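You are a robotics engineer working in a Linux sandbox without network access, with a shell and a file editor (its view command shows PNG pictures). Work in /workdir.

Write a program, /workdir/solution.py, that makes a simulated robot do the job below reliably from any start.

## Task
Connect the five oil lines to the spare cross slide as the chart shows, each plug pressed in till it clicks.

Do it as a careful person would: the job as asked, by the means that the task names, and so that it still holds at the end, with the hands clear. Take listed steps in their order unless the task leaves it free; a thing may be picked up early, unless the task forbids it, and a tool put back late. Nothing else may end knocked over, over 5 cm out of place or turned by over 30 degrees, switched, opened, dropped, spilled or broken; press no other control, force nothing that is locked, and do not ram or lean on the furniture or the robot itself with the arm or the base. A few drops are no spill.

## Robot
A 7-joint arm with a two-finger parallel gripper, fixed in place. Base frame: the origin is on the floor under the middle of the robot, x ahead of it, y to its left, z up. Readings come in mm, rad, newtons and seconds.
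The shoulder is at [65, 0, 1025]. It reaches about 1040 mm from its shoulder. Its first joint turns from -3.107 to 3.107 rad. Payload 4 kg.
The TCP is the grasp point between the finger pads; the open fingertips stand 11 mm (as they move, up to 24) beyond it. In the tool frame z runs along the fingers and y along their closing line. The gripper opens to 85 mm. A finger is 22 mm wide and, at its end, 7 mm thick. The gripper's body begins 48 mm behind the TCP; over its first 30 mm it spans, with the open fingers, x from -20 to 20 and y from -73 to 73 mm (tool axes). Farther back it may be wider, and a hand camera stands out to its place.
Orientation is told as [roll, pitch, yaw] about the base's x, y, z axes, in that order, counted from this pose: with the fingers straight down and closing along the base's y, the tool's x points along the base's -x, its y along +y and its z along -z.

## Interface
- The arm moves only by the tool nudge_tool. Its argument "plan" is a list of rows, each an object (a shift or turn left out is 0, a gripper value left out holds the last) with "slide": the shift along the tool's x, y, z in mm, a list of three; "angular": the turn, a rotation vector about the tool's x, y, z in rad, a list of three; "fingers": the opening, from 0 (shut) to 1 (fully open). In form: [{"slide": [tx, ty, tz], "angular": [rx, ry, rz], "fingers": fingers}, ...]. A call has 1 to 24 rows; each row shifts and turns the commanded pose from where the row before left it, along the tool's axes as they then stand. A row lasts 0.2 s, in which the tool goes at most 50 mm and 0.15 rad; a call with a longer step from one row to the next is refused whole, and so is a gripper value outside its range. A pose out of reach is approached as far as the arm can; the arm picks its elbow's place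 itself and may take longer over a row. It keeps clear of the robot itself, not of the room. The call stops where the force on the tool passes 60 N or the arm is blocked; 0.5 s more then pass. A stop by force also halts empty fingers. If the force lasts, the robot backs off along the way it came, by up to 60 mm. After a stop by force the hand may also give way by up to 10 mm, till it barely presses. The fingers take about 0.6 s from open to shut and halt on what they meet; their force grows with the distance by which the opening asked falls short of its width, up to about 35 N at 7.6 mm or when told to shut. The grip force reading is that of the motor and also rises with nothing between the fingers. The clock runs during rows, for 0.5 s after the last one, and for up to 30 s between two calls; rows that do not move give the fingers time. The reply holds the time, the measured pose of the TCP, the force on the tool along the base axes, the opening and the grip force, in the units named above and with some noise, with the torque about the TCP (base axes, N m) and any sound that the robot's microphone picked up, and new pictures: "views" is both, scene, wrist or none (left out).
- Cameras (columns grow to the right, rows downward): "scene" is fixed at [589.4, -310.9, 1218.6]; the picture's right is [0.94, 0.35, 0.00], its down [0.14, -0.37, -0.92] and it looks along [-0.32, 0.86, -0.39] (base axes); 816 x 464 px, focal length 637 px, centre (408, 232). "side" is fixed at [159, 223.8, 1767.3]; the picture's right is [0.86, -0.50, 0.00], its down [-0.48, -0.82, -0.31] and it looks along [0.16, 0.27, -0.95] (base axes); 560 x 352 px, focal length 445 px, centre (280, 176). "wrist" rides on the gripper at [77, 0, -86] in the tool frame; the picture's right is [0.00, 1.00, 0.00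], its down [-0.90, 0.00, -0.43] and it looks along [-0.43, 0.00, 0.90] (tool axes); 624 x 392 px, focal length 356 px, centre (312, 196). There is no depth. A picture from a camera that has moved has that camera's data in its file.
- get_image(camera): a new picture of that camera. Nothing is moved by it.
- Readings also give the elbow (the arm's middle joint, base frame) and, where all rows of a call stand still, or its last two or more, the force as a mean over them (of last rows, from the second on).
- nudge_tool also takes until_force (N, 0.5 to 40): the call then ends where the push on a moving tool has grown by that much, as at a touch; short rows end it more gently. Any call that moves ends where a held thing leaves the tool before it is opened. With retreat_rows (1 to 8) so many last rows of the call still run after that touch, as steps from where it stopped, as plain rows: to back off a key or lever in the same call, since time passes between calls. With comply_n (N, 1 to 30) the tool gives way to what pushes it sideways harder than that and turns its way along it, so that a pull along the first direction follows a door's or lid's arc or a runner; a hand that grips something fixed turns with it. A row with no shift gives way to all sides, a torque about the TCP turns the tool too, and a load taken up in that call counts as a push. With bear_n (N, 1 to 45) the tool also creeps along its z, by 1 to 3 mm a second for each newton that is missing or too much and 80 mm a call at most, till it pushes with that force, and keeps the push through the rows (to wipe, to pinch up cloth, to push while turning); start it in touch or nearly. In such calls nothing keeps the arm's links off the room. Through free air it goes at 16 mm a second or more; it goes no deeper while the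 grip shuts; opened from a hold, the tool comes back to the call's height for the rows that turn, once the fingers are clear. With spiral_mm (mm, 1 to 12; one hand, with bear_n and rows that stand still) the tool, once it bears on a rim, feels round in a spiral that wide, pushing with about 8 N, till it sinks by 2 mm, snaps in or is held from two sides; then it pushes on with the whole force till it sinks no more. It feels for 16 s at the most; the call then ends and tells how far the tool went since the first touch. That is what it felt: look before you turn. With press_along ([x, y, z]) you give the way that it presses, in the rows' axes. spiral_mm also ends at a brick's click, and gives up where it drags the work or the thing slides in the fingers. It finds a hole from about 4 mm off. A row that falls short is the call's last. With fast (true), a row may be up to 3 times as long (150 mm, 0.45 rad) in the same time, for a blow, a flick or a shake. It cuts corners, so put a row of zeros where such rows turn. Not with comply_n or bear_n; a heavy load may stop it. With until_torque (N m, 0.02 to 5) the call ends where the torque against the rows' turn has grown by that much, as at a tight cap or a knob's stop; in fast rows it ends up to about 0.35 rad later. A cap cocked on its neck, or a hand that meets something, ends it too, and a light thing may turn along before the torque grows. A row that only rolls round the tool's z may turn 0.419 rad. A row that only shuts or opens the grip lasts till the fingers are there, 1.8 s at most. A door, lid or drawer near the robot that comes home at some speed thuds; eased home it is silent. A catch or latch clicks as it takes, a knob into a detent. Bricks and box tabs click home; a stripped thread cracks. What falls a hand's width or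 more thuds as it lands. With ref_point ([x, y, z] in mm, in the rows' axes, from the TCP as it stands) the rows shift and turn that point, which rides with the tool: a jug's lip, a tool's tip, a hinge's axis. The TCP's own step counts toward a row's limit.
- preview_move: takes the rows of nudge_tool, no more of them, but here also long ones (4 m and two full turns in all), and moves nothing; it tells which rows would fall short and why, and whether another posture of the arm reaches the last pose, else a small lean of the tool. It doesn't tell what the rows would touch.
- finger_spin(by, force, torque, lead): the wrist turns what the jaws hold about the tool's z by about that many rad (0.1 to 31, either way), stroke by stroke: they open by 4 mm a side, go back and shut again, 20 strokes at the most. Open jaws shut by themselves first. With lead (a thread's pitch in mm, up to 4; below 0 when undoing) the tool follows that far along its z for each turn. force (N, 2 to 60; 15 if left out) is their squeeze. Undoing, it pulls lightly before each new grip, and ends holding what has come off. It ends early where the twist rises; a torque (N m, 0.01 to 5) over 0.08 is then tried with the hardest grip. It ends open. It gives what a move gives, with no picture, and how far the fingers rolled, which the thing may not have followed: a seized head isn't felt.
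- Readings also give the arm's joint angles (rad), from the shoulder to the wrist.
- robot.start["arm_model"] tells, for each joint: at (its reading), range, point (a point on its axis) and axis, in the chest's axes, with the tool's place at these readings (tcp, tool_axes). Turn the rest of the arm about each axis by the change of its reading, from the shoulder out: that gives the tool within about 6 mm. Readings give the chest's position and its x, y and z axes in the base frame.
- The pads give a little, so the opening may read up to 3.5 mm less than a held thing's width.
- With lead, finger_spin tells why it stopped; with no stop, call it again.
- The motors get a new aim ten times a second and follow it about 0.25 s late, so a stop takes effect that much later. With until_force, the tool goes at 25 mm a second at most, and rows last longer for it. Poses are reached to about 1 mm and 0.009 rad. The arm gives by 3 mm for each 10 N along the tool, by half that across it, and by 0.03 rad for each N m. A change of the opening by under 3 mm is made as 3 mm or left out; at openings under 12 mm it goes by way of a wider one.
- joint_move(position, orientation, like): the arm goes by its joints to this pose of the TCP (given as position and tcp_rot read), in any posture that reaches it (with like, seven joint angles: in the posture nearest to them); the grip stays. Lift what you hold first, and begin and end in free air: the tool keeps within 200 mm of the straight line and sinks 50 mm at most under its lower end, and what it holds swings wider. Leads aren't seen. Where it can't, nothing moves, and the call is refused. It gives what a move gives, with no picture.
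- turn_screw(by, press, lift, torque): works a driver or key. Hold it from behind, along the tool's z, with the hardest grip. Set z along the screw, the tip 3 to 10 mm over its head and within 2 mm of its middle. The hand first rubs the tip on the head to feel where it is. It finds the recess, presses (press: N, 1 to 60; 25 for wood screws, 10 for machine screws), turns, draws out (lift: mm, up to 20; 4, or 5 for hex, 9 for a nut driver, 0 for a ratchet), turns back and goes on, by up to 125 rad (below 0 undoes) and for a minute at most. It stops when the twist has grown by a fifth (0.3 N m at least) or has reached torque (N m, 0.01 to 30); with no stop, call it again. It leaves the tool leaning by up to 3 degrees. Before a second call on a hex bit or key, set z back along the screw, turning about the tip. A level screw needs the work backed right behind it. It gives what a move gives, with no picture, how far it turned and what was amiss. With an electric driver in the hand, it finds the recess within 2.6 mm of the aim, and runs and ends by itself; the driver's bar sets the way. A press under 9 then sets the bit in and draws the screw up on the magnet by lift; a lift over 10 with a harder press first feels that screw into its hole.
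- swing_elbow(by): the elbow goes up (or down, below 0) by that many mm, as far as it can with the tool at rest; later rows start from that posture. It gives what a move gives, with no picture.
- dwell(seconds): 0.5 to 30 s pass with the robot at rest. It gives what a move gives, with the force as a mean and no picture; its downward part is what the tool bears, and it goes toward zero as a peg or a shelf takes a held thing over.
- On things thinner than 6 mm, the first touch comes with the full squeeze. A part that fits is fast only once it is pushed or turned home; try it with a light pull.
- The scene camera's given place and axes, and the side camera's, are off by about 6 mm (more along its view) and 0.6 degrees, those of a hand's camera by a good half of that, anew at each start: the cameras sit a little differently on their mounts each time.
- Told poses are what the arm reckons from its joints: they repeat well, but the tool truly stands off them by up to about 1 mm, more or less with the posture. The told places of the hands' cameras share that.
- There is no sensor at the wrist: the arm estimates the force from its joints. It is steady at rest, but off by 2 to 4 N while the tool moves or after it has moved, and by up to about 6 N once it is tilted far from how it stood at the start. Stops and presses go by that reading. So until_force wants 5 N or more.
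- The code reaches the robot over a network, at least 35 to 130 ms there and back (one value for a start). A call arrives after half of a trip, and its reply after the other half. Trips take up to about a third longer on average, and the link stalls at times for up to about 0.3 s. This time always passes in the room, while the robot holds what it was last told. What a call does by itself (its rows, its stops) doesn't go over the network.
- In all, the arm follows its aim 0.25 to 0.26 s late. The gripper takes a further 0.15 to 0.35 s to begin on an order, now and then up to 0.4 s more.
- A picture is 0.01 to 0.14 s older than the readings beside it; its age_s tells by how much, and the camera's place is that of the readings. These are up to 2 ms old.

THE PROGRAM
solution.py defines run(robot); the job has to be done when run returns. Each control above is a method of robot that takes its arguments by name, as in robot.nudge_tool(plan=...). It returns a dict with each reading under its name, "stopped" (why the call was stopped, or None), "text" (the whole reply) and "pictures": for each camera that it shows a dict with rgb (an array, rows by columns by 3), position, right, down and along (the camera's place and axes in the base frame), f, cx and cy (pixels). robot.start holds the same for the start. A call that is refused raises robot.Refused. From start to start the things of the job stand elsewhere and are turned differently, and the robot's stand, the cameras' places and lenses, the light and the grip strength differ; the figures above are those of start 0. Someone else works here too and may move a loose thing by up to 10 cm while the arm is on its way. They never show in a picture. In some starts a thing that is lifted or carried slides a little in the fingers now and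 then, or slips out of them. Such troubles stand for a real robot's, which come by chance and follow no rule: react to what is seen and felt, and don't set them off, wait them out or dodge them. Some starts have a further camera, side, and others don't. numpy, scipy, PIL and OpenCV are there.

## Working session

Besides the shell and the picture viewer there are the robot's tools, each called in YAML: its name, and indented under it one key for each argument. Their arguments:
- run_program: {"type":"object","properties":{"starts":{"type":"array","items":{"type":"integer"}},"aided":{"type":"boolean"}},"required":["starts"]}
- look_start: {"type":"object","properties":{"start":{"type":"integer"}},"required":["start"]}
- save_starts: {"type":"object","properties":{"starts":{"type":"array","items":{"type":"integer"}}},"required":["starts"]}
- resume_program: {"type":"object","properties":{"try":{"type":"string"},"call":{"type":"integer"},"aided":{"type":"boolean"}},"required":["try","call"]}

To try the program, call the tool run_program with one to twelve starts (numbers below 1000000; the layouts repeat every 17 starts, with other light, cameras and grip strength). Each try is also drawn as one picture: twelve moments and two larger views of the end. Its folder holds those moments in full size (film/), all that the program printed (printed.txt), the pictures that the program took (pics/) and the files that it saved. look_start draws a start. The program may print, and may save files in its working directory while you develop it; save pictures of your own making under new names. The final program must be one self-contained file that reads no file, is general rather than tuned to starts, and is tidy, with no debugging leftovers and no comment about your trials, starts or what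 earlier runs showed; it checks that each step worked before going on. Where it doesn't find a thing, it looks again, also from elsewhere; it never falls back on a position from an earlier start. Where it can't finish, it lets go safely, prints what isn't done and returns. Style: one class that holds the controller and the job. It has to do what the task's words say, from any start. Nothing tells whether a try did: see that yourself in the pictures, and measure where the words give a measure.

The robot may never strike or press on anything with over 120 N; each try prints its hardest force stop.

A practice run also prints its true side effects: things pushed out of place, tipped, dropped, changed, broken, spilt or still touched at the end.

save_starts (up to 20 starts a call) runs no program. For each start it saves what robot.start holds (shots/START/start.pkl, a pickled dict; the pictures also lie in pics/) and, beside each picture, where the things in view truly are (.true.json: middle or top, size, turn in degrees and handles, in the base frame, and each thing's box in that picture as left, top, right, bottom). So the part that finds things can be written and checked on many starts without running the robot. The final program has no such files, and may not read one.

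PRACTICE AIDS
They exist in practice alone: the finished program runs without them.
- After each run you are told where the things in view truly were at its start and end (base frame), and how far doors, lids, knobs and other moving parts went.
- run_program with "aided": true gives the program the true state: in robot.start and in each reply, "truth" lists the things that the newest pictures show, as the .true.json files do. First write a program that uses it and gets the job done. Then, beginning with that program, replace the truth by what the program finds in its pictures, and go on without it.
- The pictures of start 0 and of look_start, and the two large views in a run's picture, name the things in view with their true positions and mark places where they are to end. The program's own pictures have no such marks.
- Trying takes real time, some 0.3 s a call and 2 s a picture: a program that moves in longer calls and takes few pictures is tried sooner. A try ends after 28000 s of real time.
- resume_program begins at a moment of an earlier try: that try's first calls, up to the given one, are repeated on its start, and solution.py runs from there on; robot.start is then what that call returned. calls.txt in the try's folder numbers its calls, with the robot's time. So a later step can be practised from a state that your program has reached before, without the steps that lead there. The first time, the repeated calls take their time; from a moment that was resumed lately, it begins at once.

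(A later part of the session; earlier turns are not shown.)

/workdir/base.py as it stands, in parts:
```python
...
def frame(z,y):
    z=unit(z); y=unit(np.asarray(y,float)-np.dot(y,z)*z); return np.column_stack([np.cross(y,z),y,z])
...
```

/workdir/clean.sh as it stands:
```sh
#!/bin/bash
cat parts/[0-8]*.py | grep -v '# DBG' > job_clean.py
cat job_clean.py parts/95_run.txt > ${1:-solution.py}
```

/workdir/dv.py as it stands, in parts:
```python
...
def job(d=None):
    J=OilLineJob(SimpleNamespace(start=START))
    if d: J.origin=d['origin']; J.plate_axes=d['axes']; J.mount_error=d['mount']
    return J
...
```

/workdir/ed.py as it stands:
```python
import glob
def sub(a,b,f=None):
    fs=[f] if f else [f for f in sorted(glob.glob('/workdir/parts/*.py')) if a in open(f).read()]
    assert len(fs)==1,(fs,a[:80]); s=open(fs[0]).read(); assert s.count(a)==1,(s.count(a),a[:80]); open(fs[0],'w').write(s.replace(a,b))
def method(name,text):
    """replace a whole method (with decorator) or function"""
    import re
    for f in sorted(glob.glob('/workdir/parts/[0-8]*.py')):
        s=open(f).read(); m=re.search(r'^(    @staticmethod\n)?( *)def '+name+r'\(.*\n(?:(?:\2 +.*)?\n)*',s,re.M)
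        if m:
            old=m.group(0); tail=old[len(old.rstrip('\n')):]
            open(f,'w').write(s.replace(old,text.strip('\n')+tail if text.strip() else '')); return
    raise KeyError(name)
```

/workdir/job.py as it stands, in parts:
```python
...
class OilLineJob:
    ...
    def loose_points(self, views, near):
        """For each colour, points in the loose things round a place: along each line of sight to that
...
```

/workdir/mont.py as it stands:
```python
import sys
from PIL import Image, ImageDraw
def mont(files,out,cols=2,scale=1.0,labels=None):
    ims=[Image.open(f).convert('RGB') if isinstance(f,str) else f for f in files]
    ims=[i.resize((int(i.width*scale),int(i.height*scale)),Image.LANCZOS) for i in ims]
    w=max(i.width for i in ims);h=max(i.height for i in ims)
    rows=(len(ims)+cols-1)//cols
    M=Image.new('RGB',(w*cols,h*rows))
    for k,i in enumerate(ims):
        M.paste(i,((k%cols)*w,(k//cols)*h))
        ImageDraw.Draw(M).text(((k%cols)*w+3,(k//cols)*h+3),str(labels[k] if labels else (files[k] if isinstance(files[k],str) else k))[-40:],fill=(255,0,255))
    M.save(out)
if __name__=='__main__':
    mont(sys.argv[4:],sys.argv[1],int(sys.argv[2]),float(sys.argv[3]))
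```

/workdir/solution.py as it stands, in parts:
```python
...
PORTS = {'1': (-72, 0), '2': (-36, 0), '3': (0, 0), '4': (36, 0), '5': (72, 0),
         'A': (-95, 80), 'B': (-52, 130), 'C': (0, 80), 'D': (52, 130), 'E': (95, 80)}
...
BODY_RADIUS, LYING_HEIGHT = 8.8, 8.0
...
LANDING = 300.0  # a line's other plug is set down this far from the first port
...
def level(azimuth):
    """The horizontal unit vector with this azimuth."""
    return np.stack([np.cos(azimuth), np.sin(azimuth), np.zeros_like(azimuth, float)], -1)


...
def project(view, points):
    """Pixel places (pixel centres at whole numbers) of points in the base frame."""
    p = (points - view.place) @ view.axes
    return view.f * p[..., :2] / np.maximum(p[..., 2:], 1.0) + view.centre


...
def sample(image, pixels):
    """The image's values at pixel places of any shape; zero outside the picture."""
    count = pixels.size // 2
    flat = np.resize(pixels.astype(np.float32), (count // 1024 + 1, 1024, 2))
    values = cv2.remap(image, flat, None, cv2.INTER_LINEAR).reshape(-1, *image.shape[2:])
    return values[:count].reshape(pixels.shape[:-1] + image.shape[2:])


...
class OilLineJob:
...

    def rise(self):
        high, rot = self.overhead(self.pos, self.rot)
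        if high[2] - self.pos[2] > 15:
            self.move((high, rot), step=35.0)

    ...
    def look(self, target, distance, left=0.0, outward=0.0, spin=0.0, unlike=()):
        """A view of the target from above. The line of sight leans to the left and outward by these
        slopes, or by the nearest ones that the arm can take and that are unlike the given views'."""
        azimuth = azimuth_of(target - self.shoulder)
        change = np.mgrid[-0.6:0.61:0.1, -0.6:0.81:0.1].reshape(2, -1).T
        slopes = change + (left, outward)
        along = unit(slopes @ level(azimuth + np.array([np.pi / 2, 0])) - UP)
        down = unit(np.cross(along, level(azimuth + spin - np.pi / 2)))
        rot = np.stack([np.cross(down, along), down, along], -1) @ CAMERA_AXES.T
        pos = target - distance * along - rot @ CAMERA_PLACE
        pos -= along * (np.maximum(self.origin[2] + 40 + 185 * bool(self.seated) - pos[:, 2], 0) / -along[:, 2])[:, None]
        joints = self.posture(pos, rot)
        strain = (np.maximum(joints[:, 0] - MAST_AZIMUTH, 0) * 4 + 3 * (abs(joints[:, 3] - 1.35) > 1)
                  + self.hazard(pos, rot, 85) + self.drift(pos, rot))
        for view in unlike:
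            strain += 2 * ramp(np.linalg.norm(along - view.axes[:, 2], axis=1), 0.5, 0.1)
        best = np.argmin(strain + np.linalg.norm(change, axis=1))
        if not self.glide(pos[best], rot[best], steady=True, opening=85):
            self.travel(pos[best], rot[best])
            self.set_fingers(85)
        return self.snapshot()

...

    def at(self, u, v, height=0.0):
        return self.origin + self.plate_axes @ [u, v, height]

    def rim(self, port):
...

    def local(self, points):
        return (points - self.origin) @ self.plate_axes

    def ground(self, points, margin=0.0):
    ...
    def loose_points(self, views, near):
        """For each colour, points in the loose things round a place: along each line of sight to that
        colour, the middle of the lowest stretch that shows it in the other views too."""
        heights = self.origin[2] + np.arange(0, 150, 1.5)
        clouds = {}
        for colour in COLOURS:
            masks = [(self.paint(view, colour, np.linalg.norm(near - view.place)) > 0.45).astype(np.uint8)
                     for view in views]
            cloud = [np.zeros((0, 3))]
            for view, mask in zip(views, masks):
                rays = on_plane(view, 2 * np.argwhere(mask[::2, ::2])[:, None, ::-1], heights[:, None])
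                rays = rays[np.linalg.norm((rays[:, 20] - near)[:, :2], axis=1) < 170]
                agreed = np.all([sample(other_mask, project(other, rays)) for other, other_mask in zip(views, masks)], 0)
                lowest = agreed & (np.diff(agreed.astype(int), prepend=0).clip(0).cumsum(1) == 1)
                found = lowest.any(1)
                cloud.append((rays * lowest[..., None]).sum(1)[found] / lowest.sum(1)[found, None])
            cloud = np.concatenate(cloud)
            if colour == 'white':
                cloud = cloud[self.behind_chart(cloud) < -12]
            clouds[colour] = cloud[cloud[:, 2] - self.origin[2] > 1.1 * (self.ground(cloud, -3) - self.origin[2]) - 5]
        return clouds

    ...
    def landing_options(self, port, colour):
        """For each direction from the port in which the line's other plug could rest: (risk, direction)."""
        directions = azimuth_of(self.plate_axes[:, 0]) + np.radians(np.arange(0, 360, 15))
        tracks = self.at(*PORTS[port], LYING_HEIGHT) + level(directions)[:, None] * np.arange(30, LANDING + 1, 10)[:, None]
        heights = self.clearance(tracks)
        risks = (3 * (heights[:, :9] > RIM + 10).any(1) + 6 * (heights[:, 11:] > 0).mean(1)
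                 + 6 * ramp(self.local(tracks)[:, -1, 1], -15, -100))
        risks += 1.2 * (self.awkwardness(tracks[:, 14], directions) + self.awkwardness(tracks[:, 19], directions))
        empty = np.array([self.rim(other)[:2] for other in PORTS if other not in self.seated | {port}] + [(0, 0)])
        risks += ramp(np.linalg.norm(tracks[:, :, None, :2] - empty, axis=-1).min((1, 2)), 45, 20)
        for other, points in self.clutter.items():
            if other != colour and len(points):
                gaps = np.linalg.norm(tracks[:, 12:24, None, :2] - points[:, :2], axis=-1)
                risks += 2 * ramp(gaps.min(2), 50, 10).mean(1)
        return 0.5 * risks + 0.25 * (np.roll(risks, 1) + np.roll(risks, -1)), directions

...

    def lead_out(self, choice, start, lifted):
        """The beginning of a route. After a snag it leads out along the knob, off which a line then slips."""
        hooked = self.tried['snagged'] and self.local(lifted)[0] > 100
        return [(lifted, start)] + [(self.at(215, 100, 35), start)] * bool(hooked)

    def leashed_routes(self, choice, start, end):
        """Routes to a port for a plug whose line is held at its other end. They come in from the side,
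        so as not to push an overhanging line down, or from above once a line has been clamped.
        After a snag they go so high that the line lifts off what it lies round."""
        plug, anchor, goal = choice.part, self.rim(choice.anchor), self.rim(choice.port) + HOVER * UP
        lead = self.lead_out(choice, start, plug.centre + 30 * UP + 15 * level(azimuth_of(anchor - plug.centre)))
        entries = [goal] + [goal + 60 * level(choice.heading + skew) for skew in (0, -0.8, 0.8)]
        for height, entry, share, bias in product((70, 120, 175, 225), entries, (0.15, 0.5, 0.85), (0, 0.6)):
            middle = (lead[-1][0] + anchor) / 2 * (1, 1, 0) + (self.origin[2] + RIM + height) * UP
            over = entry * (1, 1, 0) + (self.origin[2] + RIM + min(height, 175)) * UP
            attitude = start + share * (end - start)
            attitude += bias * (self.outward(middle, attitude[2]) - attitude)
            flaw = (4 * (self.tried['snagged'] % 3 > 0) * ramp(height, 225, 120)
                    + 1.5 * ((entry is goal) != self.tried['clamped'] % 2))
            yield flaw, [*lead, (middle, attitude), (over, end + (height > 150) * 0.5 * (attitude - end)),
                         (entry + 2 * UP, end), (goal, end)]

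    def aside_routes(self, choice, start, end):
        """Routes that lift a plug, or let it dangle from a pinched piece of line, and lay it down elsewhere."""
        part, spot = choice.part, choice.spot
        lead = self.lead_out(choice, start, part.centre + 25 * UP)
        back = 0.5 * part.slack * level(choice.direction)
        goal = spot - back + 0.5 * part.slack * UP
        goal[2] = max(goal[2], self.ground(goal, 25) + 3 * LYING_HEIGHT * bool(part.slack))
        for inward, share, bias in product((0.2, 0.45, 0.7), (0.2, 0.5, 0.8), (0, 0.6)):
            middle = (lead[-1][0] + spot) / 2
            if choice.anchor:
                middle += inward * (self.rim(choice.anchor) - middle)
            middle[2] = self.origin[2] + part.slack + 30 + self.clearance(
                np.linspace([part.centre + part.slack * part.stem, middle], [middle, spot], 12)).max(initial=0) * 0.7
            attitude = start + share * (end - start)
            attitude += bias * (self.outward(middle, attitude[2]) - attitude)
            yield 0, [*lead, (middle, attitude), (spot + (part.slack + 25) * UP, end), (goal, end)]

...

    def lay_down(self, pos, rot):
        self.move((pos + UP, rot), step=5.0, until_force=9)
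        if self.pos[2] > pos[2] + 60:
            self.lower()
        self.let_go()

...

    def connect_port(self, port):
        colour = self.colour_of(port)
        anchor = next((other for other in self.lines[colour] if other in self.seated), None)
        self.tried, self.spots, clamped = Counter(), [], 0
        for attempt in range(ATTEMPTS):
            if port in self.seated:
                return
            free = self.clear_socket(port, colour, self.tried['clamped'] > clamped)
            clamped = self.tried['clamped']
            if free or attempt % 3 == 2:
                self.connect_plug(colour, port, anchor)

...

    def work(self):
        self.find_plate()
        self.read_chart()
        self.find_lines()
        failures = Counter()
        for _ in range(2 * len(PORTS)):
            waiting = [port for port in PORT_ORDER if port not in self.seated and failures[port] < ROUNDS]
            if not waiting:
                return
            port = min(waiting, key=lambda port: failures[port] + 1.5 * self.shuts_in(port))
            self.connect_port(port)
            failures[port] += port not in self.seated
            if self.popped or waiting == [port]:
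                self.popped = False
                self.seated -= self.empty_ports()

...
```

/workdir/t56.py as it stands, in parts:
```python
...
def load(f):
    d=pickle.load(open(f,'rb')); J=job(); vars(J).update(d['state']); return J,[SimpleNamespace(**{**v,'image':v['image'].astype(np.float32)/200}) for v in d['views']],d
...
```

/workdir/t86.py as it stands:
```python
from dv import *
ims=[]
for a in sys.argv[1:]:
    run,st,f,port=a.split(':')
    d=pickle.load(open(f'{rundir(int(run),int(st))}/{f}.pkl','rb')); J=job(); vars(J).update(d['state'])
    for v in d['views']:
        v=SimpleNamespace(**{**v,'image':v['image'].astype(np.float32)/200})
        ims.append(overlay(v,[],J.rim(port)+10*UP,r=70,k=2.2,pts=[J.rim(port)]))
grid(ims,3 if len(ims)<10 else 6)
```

```bash
cd /workdir && cat dv.py | head -60 && cat > t90.py <<'EOF'
from dv import *
import glob,re
out=[]
for run in (41,43,44):
  for d in sorted(glob.glob(f'runs/{run:03d}_start*')):
    for f in sorted(glob.glob(d+'/sock_*.pkl'),key=lambda f:int(re.findall(r'\d+',f)[-1])):
        D=pickle.load(open(f,'rb')); J=job(); vars(J).update(D['state']); port=D['port']
        if not {'5','C'}<=J.seated: continue
        views=[SimpleNamespace(**{**v,'image':v['image'].astype(np.float32)/200}) for v in D['views']]
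        rim=J.rim(port); w=(J.loose_points(views,rim)['white']-rim)@J.plate_axes
        out.append((run,d.split('start')[1],re.findall(r'\d+',f)[-1],port,w[np.hypot(*w.T[:2])<60]))
pickle.dump(out,open('tmp/white.pkl','wb')); print(len(out))
EOF
time python t90.py
```

```text
import pickle,glob,os,sys,json,time
from PIL import Image
from mont import mont
exec(open('job.py').read())
np.set_printoptions(suppress=True,linewidth=170,precision=2)
START=pickle.load(open('shots/0/start.pkl','rb'))
def job(d=None):
    J=OilLineJob(SimpleNamespace(start=START))
    if d: J.origin=d['origin']; J.plate_axes=d['axes']; J.mount_error=d['mount']
    return J
def surveys():
    for f in sorted(glob.glob('runs/01[34]_*/survey.pkl')):
        d=pickle.load(open(f,'rb')); J=job(d)
        for v in d['views']: v['view']=J.remounted(J.view_of(v['pic']),J.mount_error)
        d['name']=f.split('/')[1]; yield J,d
def true_plugs(truth,colour):
    return [(np.array(t['centre'],float),level(np.radians(t['yaw']+90.))) for t in truth if t['name']==colour+' plug']
def u8(im): return (np.clip(im,0,1)*255).astype(np.uint8)
def zoom(view,P,r=40,k=3):
    c=project(view,P).round().astype(int); im=Image.fromarray(u8(view.image)).crop((c[0]-r,c[1]-r,c[0]+r,c[1]+r)); return im.resize((2*r*k,2*r*k),Image.BICUBIC)
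def overlay(view,plugs,P,r=60,k=3,maps=None,pts=None):
    c=project(view,P).round().astype(int)
    img=view.image if maps is None else np.dstack([maps[...,0],maps[...,1],view.image.mean(2)*.6])
    im=np.array(Image.fromarray(u8(img)).crop((c[0]-r,c[1]-r,c[0]+r,c[1]+r)).resize((int(2*r*k),int(2*r*k)),Image.BICUBIC))
    f=lambda X:tuple((((project(view,X)-c+r+.5)*k-.5)).round().astype(int).tolist())
    for X in (pts if pts is not None else []): cv2.circle(im,f(X),0,(0,255,255),-1)
    for p in plugs:
        n=unit(np.cross(p.stem,p.centre-view.place)); Q=[p.centre+a*p.stem+b*n for a,b in((-22,0),(-14,0),(-14,8.8),(14,8.8),(14,3),(27,3),(27,-3),(14,-3),(14,-8.8),(-14,-8.8),(-14,0))]
        cv2.polylines(im,[np.array([f(q) for q in Q])],False,(255,0,255),1); cv2.putText(im,f'{100*p.score:.0f}',f(p.centre),0,.4,(0,255,255))
    return Image.fromarray(im)
if os.path.exists('tmp/m1.png'): os.remove('tmp/m1.png')
CHART={'red': '1B', 'blue': '2A', 'yellow': '3E', 'green': '4D', 'white': '5C'}
dd=lambda a: round(np.degrees(wrap(a+np.pi/4)))
def rundir(n,start=None): return sorted(glob.glob(f'runs/{n:03d}_start{"*" if start is None else start}'))[0]
def scene(n,call,start=None):
    d=pickle.load(open(f'{rundir(n,start)}/scene_{call}.pkl','rb')); J=job(); vars(J).update(d['state'])
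    views=[SimpleNamespace(**{**v,'image':v['image'].astype(np.float32)/200}) for v in d['views']]; it=iter(views)
    J.look=lambda *a,**k: next(it)
    return J,J.inspect(d['colour'],d['near'],d['anchor']),d
def pics(run,start):
    """wrist views of a run as (name, view)"""
    J=job(); st=sorted(glob.glob(f'{rundir(run,start)}/state_*.pkl'),key=lambda f:int(f.split('_')[-1][:-4])); vars(J).update(pickle.load(open(st[-1],'rb'))); out=[]
    for f in sorted(glob.glob(f'{rundir(run,start)}/pics/*_wrist.png')):
        m=json.load(open(f[:-3]+'json')); m=m.get('camera',m) if isinstance(m.get('camera'),dict) else m
        out.append((f.split('/')[-1][:3],f,m))
    return J,out
def load_view(J,f,m): return J.remounted(J.view_of({**m,'rgb':np.array(Image.open(f).convert('RGB'))}),J.mount_error)
def grid(ims,cols,path='tmp/m1.png'):
    w=max(i.width for i in ims); h=max(i.height for i in ims); im=Image.new('RGB',(w*cols,h*((len(ims)+cols-1)//cols)))
    for n,i in enumerate(ims): im.paste(i,(n%cols*w,n//cols*h))
    im.save(path)
248
real	3m19.305s
user	3m9.465s
sys	0m4.812s
```

```bash
cd /workdir && cat > t91.py <<'EOF'
import pickle,numpy as np
np.set_printoptions(suppress=True,precision=0,linewidth=150)
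D=pickle.load(open('tmp/white.pkl','rb'))
n=0
for run,st,call,port,w in D:
    r=np.hypot(*w.T[:2])
    c=[int(((r<R)&(w[:,2]>lo)&(w[:,2]<hi)).sum()) for R,lo,hi in ((9,0,16),(12,8,45),(18,8,45),(18,45,100))]
    if c[2]>8 or c[0]>8:
        k=w[(r<18)&(w[:,2]>8)&(w[:,2]<45)]
        print(run,st,call,port,c,k.mean(0) if len(k) else '',k.std(0) if len(k) else ''); n+=1
print(n)
EOF
python t91.py
```

```text
41 153 935 2 [1, 23, 25, 6] [ 0. -4. 26.] [5. 3. 8.]
41 153 1009 1 [13, 38, 61, 0] [-2. -1. 18.] [7. 8. 8.]
41 153 1042 1 [11, 35, 49, 1] [-2. -0. 17.] [7. 8. 7.]
41 154 676 2 [0, 18, 19, 2] [ 3. -5. 25.] [ 4.  6. 12.]
41 154 737 1 [0, 39, 43, 0] [ 5. -5. 24.] [ 4.  5. 11.]
41 154 767 1 [1, 38, 44, 0] [ 5. -5. 24.] [ 5.  5. 12.]
41 156 749 A [0, 6, 12, 0] [-9. -6. 16.] [5. 3. 5.]
41 156 880 2 [2, 13, 38, 2] [-0.  0. 21.] [ 9.  9. 11.]
41 156 948 1 [4, 22, 22, 3] [ 5. -1. 28.] [ 5.  5. 11.]
41 156 983 1 [4, 25, 25, 2] [-1.  1. 22.] [ 7.  5. 12.]
41 158 802 2 [2, 22, 46, 15] [ 5. -3. 16.] [10.  6.  8.]
41 158 832 2 [1, 34, 56, 20] [ 3. -0. 18.] [9. 7. 8.]
41 158 893 1 [1, 7, 9, 0] [ 4.  3. 18.] [5. 8. 8.]
41 160 808 2 [3, 37, 59, 7] [ 6. -5. 20.] [7. 6. 9.]
41 160 997 2 [2, 49, 67, 10] [ 6. -4. 21.] [7. 6. 9.]
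41 160 1028 2 [3, 46, 66, 7] [ 6. -2. 22.] [7. 6. 9.]
41 160 1099 1 [4, 21, 22, 2] [ 1.  1. 24.] [ 7.  5. 10.]
41 161 980 2 [29, 122, 179, 7] [ 0.  3. 20.] [5. 9. 6.]
41 161 1001 2 [6, 36, 59, 0] [-1. -1. 17.] [8. 8. 7.]
41 161 1071 1 [2, 22, 25, 14] [-2.  1. 20.] [7. 6. 9.]
41 163 779 2 [20, 10, 10, 0] [-4.  5. 12.] [2. 1. 2.]
41 163 813 2 [22, 10, 10, 0] [-2.  3. 13.] [2. 4. 5.]
41 163 833 2 [18, 14, 15, 0] [-3.  2. 14.] [4. 4. 5.]
41 163 866 2 [17, 10, 10, 0] [-4.  5. 11.] [3. 1. 2.]
41 163 939 1 [17, 25, 26, 0] [-4.  2. 14.] [4. 4. 4.]
41 163 971 1 [19, 31, 35, 0] [-3.  1. 15.] [6. 5. 4.]
41 163 1002 1 [17, 36, 39, 0] [-4.  1. 15.] [5. 4. 4.]
41 164 906 2 [6, 55, 64, 50] [ 0. -3. 23.] [3. 8. 9.]
41 164 979 1 [0, 37, 46, 0] [ 4. -6. 30.] [3. 6. 9.]
41 166 643 2 [2, 18, 32, 1] [ 6. -3. 16.] [8. 6. 5.]
41 167 1077 2 [18, 36, 72, 14] [-5.  3. 14.] [5. 9. 5.]
41 167 1107 2 [27, 47, 78, 5] [-6.  0. 16.] [4. 9. 7.]
41 167 1132 2 [2, 8, 45, 4] [ 2. 14. 13.] [3. 2. 3.]
41 167 1206 1 [0, 0, 19, 1] [ 10. -11.  24.] [ 4.  2. 13.]
41 167 1226 1 [0, 0, 30, 0] [  9. -12.  23.] [ 4.  2. 12.]
41 167 1246 1 [0, 0, 20, 2] [ 10. -11.  24.] [ 4.  2. 12.]
41 167 1266 1 [0, 0, 17, 1] [ 10. -12.  24.] [ 4.  2. 13.]
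41 167 1286 1 [0, 0, 15, 1] [ 10. -12.  28.] [ 5.  2. 13.]
41 167 1306 1 [0, 0, 19, 1] [  9. -12.  26.] [ 4.  1. 12.]
41 167 1326 1 [0, 0, 23, 1] [ 10. -11.  25.] [ 4.  2. 13.]
41 167 1346 1 [1, 1, 19, 2] [ 10. -11.  25.] [ 3.  4. 12.]
41 167 1366 1 [0, 0, 21, 5] [ 10. -11.  19.] [ 4.  2. 11.]
41 167 1386 1 [0, 0, 14, 1] [ 12. -11.  26.] [ 3.  2. 13.]
41 167 1414 1 [0, 0, 22, 1] [  8. -12.  21.] [ 4.  2. 12.]
41 167 1434 1 [0, 1, 18, 1] [ 11. -11.  28.] [ 3.  4. 13.]
41 167 1454 1 [0, 1, 21, 1] [ 11. -10.  26.] [ 3.  3. 13.]
41 167 1474 1 [0, 0, 27, 1] [  9. -12.  21.] [ 4.  2. 11.]
41 167 1494 1 [1, 1, 16, 1] [  8. -11.  22.] [ 5.  4. 13.]
41 167 1514 1 [0, 0, 24, 3] [ 10. -11.  23.] [ 4.  2. 12.]
41 167 1534 1 [0, 0, 21, 1] [  9. -12.  21.] [ 5.  2. 12.]
41 167 1554 1 [0, 1, 20, 0] [ 11. -11.  25.] [ 3.  4. 13.]
41 167 1574 1 [0, 0, 23, 2] [  9. -12.  24.] [ 5.  2. 14.]
41 167 1594 1 [0, 0, 27, 1] [  9. -12.  20.] [ 5.  2. 11.]
41 168 762 2 [2, 29, 46, 4] [-3.  7. 28.] [3. 8. 8.]
41 168 830 1 [9, 14, 24, 0] [ 2. -3. 19.] [ 3. 11. 11.]
41 168 860 1 [4, 14, 16, 0] [ 3.  2. 19.] [ 5.  7. 10.]
41 169 724 2 [2, 17, 20, 86] [-1. -1. 24.] [3. 9. 8.]
41 169 802 1 [2, 8, 9, 0] [ 2.  9. 12.] [4. 0. 3.]
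41 169 857 1 [4, 7, 15, 0] [ 1. -5. 17.] [ 3. 12.  5.]
43 170 727 2 [1, 10, 10, 2] [-4. -4. 27.] [5. 3. 6.]
43 170 803 1 [4, 5, 10, 1] [-3. -4. 13.] [ 4. 10.  5.]
43 170 835 1 [2, 3, 11, 0] [ -1. -10.  15.] [4. 9. 9.]
43 173 934 2 [0, 2, 21, 15] [ 5. 13. 39.] [5. 7. 8.]
43 174 726 2 [2, 14, 20, 0] [ 6. -6. 20.] [ 5.  6. 10.]
43 174 792 1 [0, 16, 18, 0] [ 4. -6. 33.] [4. 4. 8.]
43 177 975 2 [6, 38, 38, 0] [-2.  6. 20.] [3. 2. 6.]
43 178 735 2 [17, 52, 78, 34] [-1.  6. 20.] [3. 9. 7.]
43 178 799 1 [1, 5, 10, 0] [ 1. -8. 15.] [ 2. 11.  5.]
43 178 829 1 [0, 7, 12, 0] [-2. -5. 18.] [ 5. 10.  9.]
43 178 860 1 [3, 6, 14, 0] [  0. -10.  16.] [3. 9. 5.]
43 178 896 1 [0, 5, 10, 0] [-1. -5. 17.] [ 5. 11. 10.]
43 178 929 1 [2, 7, 15, 0] [  1. -10.  18.] [4. 8. 9.]
43 178 1104 1 [2, 13, 23, 0] [-2. -4. 18.] [ 4. 11.  6.]
43 179 776 2 [14, 51, 66, 0] [ 2.  1. 15.] [6. 8. 5.]
43 179 841 1 [9, 38, 44, 0] [-5.  2. 15.] [4. 8. 5.]
43 179 870 1 [12, 47, 58, 0] [-3.  1. 15.] [5. 9. 4.]
43 182 682 2 [4, 65, 132, 4] [-1.  8. 24.] [3. 9. 8.]
43 182 711 2 [5, 62, 132, 1] [-1.  8. 24.] [3. 8. 8.]
43 182 839 2 [16, 78, 133, 4] [-1.  7. 21.] [3. 8. 6.]
43 182 862 2 [13, 74, 135, 6] [-0.  8. 22.] [3. 8. 6.]
43 182 969 2 [25, 83, 129, 7] [-2.  6. 19.] [4. 8. 6.]
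43 182 1213 1 [0, 4, 9, 0] [ 9. -5. 24.] [ 3.  7. 13.]
43 184 718 2 [4, 16, 17, 0] [-5. -1. 22.] [4. 3. 6.]
43 185 838 2 [12, 74, 99, 80] [-5.  2. 18.] [4. 9. 7.]
43 185 863 2 [10, 70, 110, 76] [-5.  1. 18.] [4. 9. 7.]
43 185 930 1 [5, 13, 20, 0] [-1. -7. 21.] [2. 9. 8.]
43 186 934 2 [4, 96, 98, 79] [ 1. -1. 29.] [ 3.  5. 12.]
44 188 1029 2 [1, 8, 12, 2] [ 4. -5. 23.] [ 5.  6. 12.]
44 188 1054 2 [0, 12, 16, 2] [ 5. -7. 23.] [ 4.  4. 12.]
44 188 1152 1 [2, 34, 42, 0] [ 4. -2. 22.] [ 6.  6. 12.]
44 189 710 2 [14, 158, 178, 48] [ 1.  1. 23.] [6. 6. 8.]
44 190 755 1 [0, 5, 17, 0] [ 3. -9. 17.] [4. 9. 6.]
44 192 625 A [1, 8, 16, 29] [ -7. -10.  14.] [1. 2. 4.]
44 192 696 2 [2, 31, 60, 5] [ 3.  3. 18.] [8. 8. 7.]
44 194 932 2 [5, 39, 52, 1] [ 4.  1. 16.] [7. 7. 6.]
44 195 846 2 [1, 32, 76, 9] [ 3.  3. 25.] [ 6. 11. 10.]
44 195 993 1 [8, 8, 9, 0] [-1.  2. 15.] [3. 9. 4.]
44 197 857 2 [0, 9, 10, 2] [ 3. -9. 28.] [3. 4. 4.]
44 197 972 1 [0, 10, 16, 0] [ 9. -7. 27.] [4. 1. 9.]
44 198 802 2 [0, 51, 54, 93] [ 4. -4. 33.] [3. 4. 8.]
44 198 888 1 [0, 14, 18, 0] [ 6. -7. 24.] [3. 2. 7.]
44 199 692 2 [6, 50, 121, 8] [-4.  2. 21.] [ 5. 10.  9.]
44 199 722 2 [5, 49, 121, 11] [-5.  2. 21.] [ 5. 10.  9.]
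44 199 807 1 [3, 52, 60, 1] [ 2. -4. 25.] [4. 4. 7.]
44 199 839 1 [5, 53, 62, 1] [ 2. -4. 24.] [4. 4. 8.]
44 200 724 2 [26, 48, 71, 5] [ 2.  5. 18.] [6. 7. 5.]
44 200 755 2 [0, 30, 94, 5] [-5.  8. 29.] [6. 6. 9.]
44 200 863 1 [8, 38, 44, 6] [-6.  5. 17.] [6. 2. 5.]
44 200 892 1 [8, 36, 40, 3] [-7.  3. 17.] [4. 6. 5.]
44 201 652 2 [8, 20, 45, 16] [-3. -5. 19.] [7. 8. 7.]
44 201 682 2 [10, 28, 47, 16] [-3. -5. 18.] [6. 8. 8.]
44 201 756 1 [12, 42, 47, 0] [-3. -0. 17.] [4. 5. 6.]
44 201 795 1 [7, 15, 20, 0] [-3. -0. 13.] [7. 6. 3.]
44 201 822 1 [11, 41, 46, 0] [-4. -1. 17.] [4. 5. 6.]
44 201 855 1 [8, 29, 32, 0] [-4. -0. 17.] [4. 5. 6.]
44 201 895 1 [15, 33, 38, 0] [-2. -1. 17.] [4. 5. 6.]
44 201 929 1 [9, 41, 45, 0] [-3. -0. 18.] [4. 5. 6.]
44 202 850 2 [6, 21, 24, 0] [ 1.  2. 12.] [3. 9. 3.]
44 202 877 2 [0, 10, 17, 1] [ 5. -7. 16.] [ 4.  7. 13.]
119
```

```bash
cd /workdir && python t86.py 44:200:sock_755:2 41:168:sock_762:2 44:189:sock_710:2 44:199:sock_722:2 43:182:sock_711:2 43:179:sock_776:2 && python -c "
from PIL import Image; print(Image.open('tmp/m1.png').size)"
```

```text
(1848, 924)
```

View /workdir/tmp/m1.png

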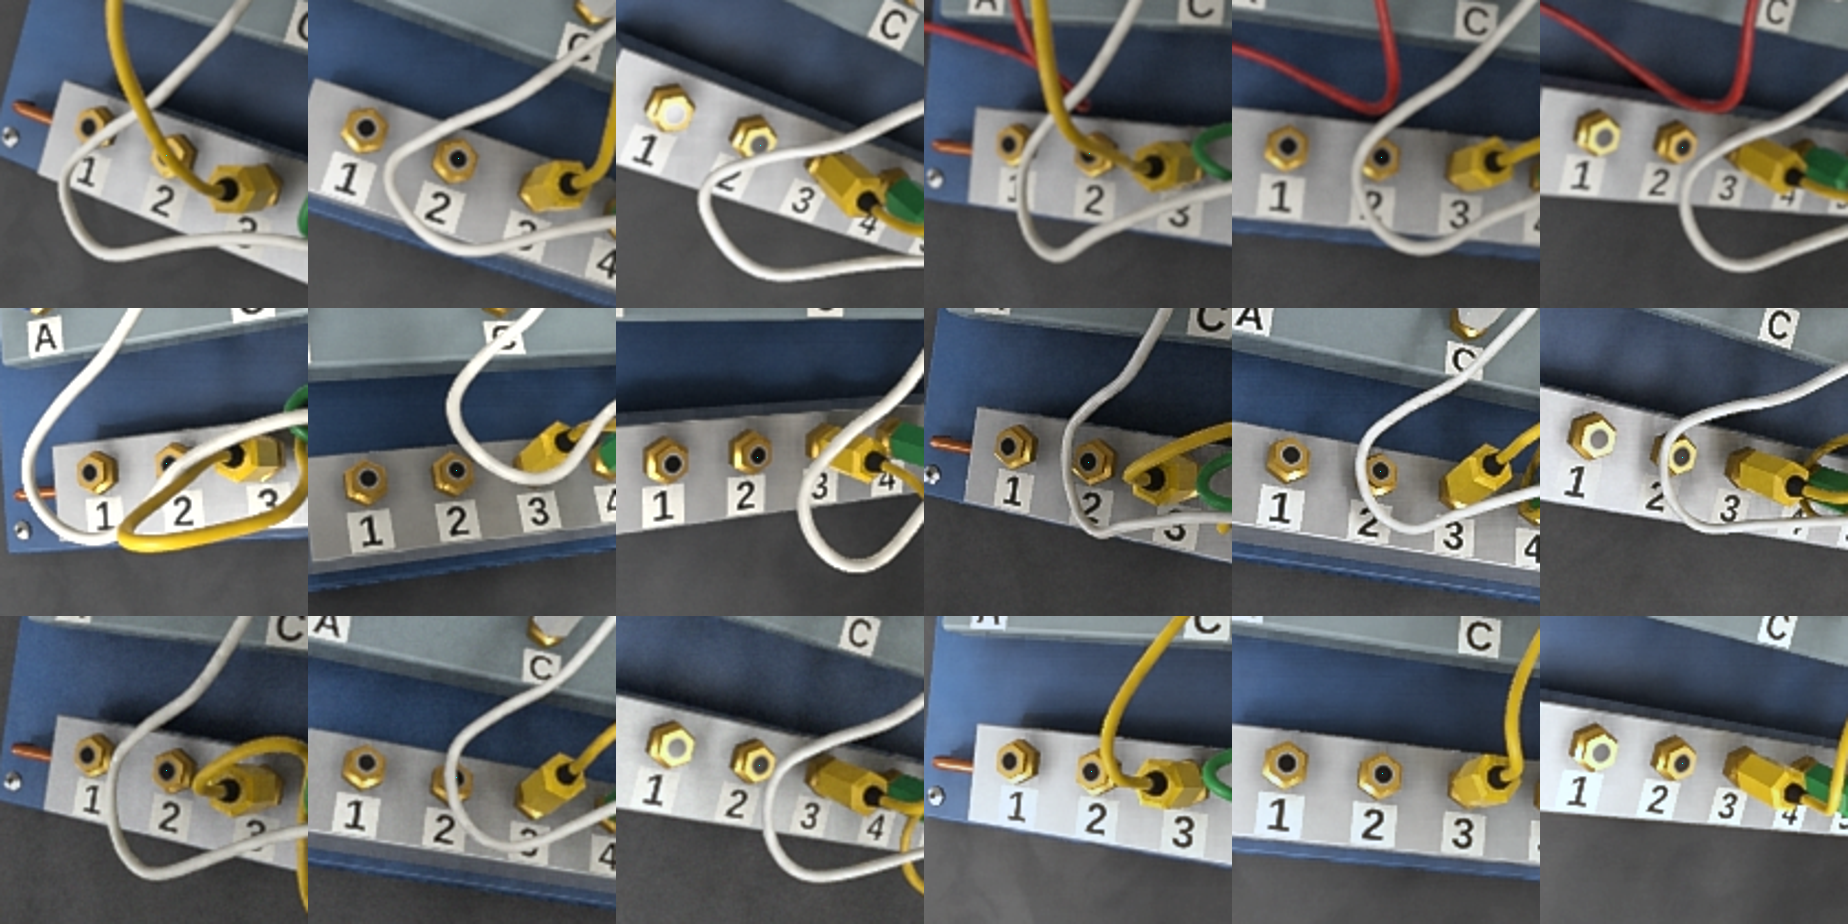

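```bash
cd /workdir && cat > lint.py <<'EOF'
import ast,sys,re,collections
src=open(sys.argv[1]).read(); tree=ast.parse(src)
for i,l in enumerate(src.split('\n'),1):
    if len(l)>120: print('long',i,len(l),l.strip()[:60])
    if l.rstrip()!=l: print('trailing',i)
    if 'print(' in l: print('print',i,l.strip())
names=collections.Counter(n.id for n in ast.walk(tree) if isinstance(n,ast.Name) and isinstance(n.ctx,ast.Load))
attrs=collections.Counter(n.attr for n in ast.walk(tree) if isinstance(n,ast.Attribute) and isinstance(n.ctx,ast.Load))
for n in tree.body:
    if isinstance(n,ast.FunctionDef) and not names[n.name]: print('unused func',n.name)
    if isinstance(n,ast.Assign):
        for t in ast.walk(n.targets[0]):
            if isinstance(t,ast.Name) and not names[t.id]: print('unused const',t.id)
    if isinstance(n,(ast.Import,ast.ImportFrom)):
        for a in n.names:
            if not names[a.asname or a.name]: print('unused import',a.name)
for n in ast.walk(tree):
    if isinstance(n,ast.ClassDef):
        for m in n.body:
            if isinstance(m,ast.FunctionDef):
                if not attrs[m.name] and m.name!='__init__': print('unused method',m.name)
                if not ast.get_docstring(m): print('nodoc',m.name,end='; ')
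    if isinstance(n,ast.Attribute) and isinstance(n.ctx,ast.Store) and not attrs[n.attr]: print('unused attr',n.attr)
    if isinstance(n,ast.keyword) and False: pass
    if isinstance(n,ast.FunctionDef):
        st={x.id for x in ast.walk(n) if isinstance(x,ast.Name) and isinstance(x.ctx,ast.Store)}|{a.arg for a in n.args.args}
        ld={x.id for x in ast.walk(n) if isinstance(x,ast.Name) and isinstance(x.ctx,ast.Load)}
        if st-ld-{'_','self'}: print('unused local',n.name,st-ld-{'_','self'})
    if isinstance(n,ast.Call) and getattr(n.func,'id','')=='SimpleNamespace':
        for k in n.keywords:
            if k.arg and not attrs[k.arg]: print('unused field',k.arg,n.lineno)
print(len(src.split('\n')),'lines')
EOF
./clean.sh tmp/clean.py && python lint.py tmp/clean.py; grep -n '#' tmp/clean.py | grep -v '# ---'
```

```text
long 444 121 pos -= along * (np.maximum(self.origin[2] + 40 + 185 * bool(
long 809 121 agreed = np.all([sample(other_mask, project(other, rays)) fo
long 945 123 tracks = self.at(*PORTS[port], LYING_HEIGHT) + level(directi
print 1587 print('Not done: no plug is pressed home in', ', '.join(missing))
print 1589 print('All five lines are connected.')
print 1597 print('Stopped:', error)
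unused func run
nodoc __init__; nodoc send; nodoc shift; nodoc set_fingers; nodoc in_reach; nodoc rise; nodoc snapshot; nodoc at; nodoc rim; nodoc local; nodoc holds_plug; nodoc lay_down; nodoc colour_of; nodoc connect_port; nodoc work; unused local lead_out {'choice'}
1599 lines
14:# In this order no plug has to go in between two others, and the hand has a free side at each port.
16:ROUNDS, ATTEMPTS = 2, 10  # per port, and per round
17:DETOUR = 4.0  # what it costs, in units of risk, to lay a plug down elsewhere first
19:# Plate frame: origin on the bench under port 3, u from port 1 to port 5, v toward the slide.
22:RIM = 49.0  # height of the sockets' rims over the bench
24:# Plate, manifold, slide, slide base, knob and feed pipe: u from, u to, v from, v to, height.
28:# The chart's sheet leans back. Its diagram's ports count from the foot's middle, right and up.
32:# A plug along its axis, from the middle of its body: stem tip, body ends, boot end.
35:HOVER = TIP + 12  # a carried plug arrives with its middle this high over the rim
36:HANGING = 335.0  # a level plug held this high lifts the other plug clear
37:PROUD = 2.2  # felt with the fingertips, a plug that stands higher than this is not home
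38:LANDING = 300.0  # a line's other plug is set down this far from the first port
39:# Places at which to tap for a bore, along the hand's plane and across it, likeliest first.
42:# Hue from and to (each fading over the given degrees), and the saturation of full colour.
50:CAMERA_BOX = 6  # the camera's place among the hand's boxes
52:MAST_AZIMUTH = 1.5  # beyond it the upper arm comes near the robot's mast
217:        self.rebound = 0  # how far the tool came back up after the last press
233:        self.tried = Counter()  # how the attempts at the present port have ended
234:        self.spots = []  # where things have been laid aside in those attempts
586:        if colour == 'white':  # told by its contrast, or by hiding a socket's brass
601:        if colour == 'blue':  # the plate is blue too, but duller
835:        risk += 4 * ramp(near[:, CAMERA_BOX], 20, 0)  # the camera's bracket would hook under an arch
851:            if colour == scene.colour:  # seen from above, a thing's own points scatter most in height
```

```bash
cd /workdir && cat > tmp/e.py <<'EOF'
from ed import *
sub("""        pos -= along * (np.maximum(self.origin[2] + 40 + 185 * bool(self.seated) - pos[:, 2], 0) / -along[:, 2])[:, None]
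""","""        lowest = self.origin[2] + (225 if self.seated else 40)
        pos += along * np.maximum(lowest - pos[:, 2:], 0) / along[:, 2:]
""")
sub("""                agreed = np.all([sample(other_mask, project(other, rays)) for other, other_mask in zip(views, masks)], 0)
""","""                agreed = np.all([sample(shown, project(other, rays)) for other, shown in zip(views, masks)], 0)
""")
sub("""        tracks = self.at(*PORTS[port], LYING_HEIGHT) + level(directions)[:, None] * np.arange(30, LANDING + 1, 10)[:, None]
""","""        distances = np.arange(30, LANDING + 1, 10)[:, None]
        tracks = self.at(*PORTS[port], LYING_HEIGHT) + level(directions)[:, None] * distances
""")
sub("def lead_out(self, choice, start, lifted):","def lead_out(self, start, lifted):")
sub("self.lead_out(choice, start, plug.centre","self.lead_out(start, plug.centre")
sub("self.lead_out(choice, start, part.centre","self.lead_out(start, part.centre")
sub("""    def rise(self):
""","""    def rise(self):
        \"\"\"Takes the hand high over the bench.\"\"\"
""")
sub("""    def at(self, u, v, height=0.0):
""","""    def at(self, u, v, height=0.0):
        \"\"\"A point of the plate frame in the base frame.\"\"\"
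""")
sub("""    def local(self, points):
""","""    def local(self, points):
        \"\"\"Points of the base frame in the plate frame.\"\"\"
""")
sub("""    def lay_down(self, pos, rot):
""","""    def lay_down(self, pos, rot):
        \"\"\"Sets what is held down gently at a pose, and lets go of it.\"\"\"
""")
sub("""    def connect_port(self, port):
""","""    def connect_port(self, port):
        \"\"\"Tries until the port has its plug, or the attempts of this round are used up.\"\"\"
""")
sub("""    def work(self):
""","""    def work(self):
        \"\"\"Connects port after port, and goes back to any that turns out to have no plug.\"\"\"
""")
EOF
python tmp/e.py && ./clean.sh && python lint.py solution.py && cp -r parts parts_045 && cp solution.py sol_045.py && tail -12 solution.py
```

```text
print 1595 print('Not done: no plug is pressed home in', ', '.join(missing))
print 1597 print('All five lines are connected.')
print 1605 print('Stopped:', error)
unused func run
nodoc __init__; nodoc send; nodoc shift; nodoc set_fingers; nodoc in_reach; nodoc snapshot; nodoc rim; nodoc holds_plug; nodoc colour_of; 1607 lines
            print('Not done: no plug is pressed home in', ', '.join(missing))
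        else:
            print('All five lines are connected.')


def run(robot):
    job = OilLineJob(robot)
    try:
        job.work()
    except (RuntimeError, ValueError, robot.Refused) as error:
        print('Stopped:', error)
    job.finish()
```

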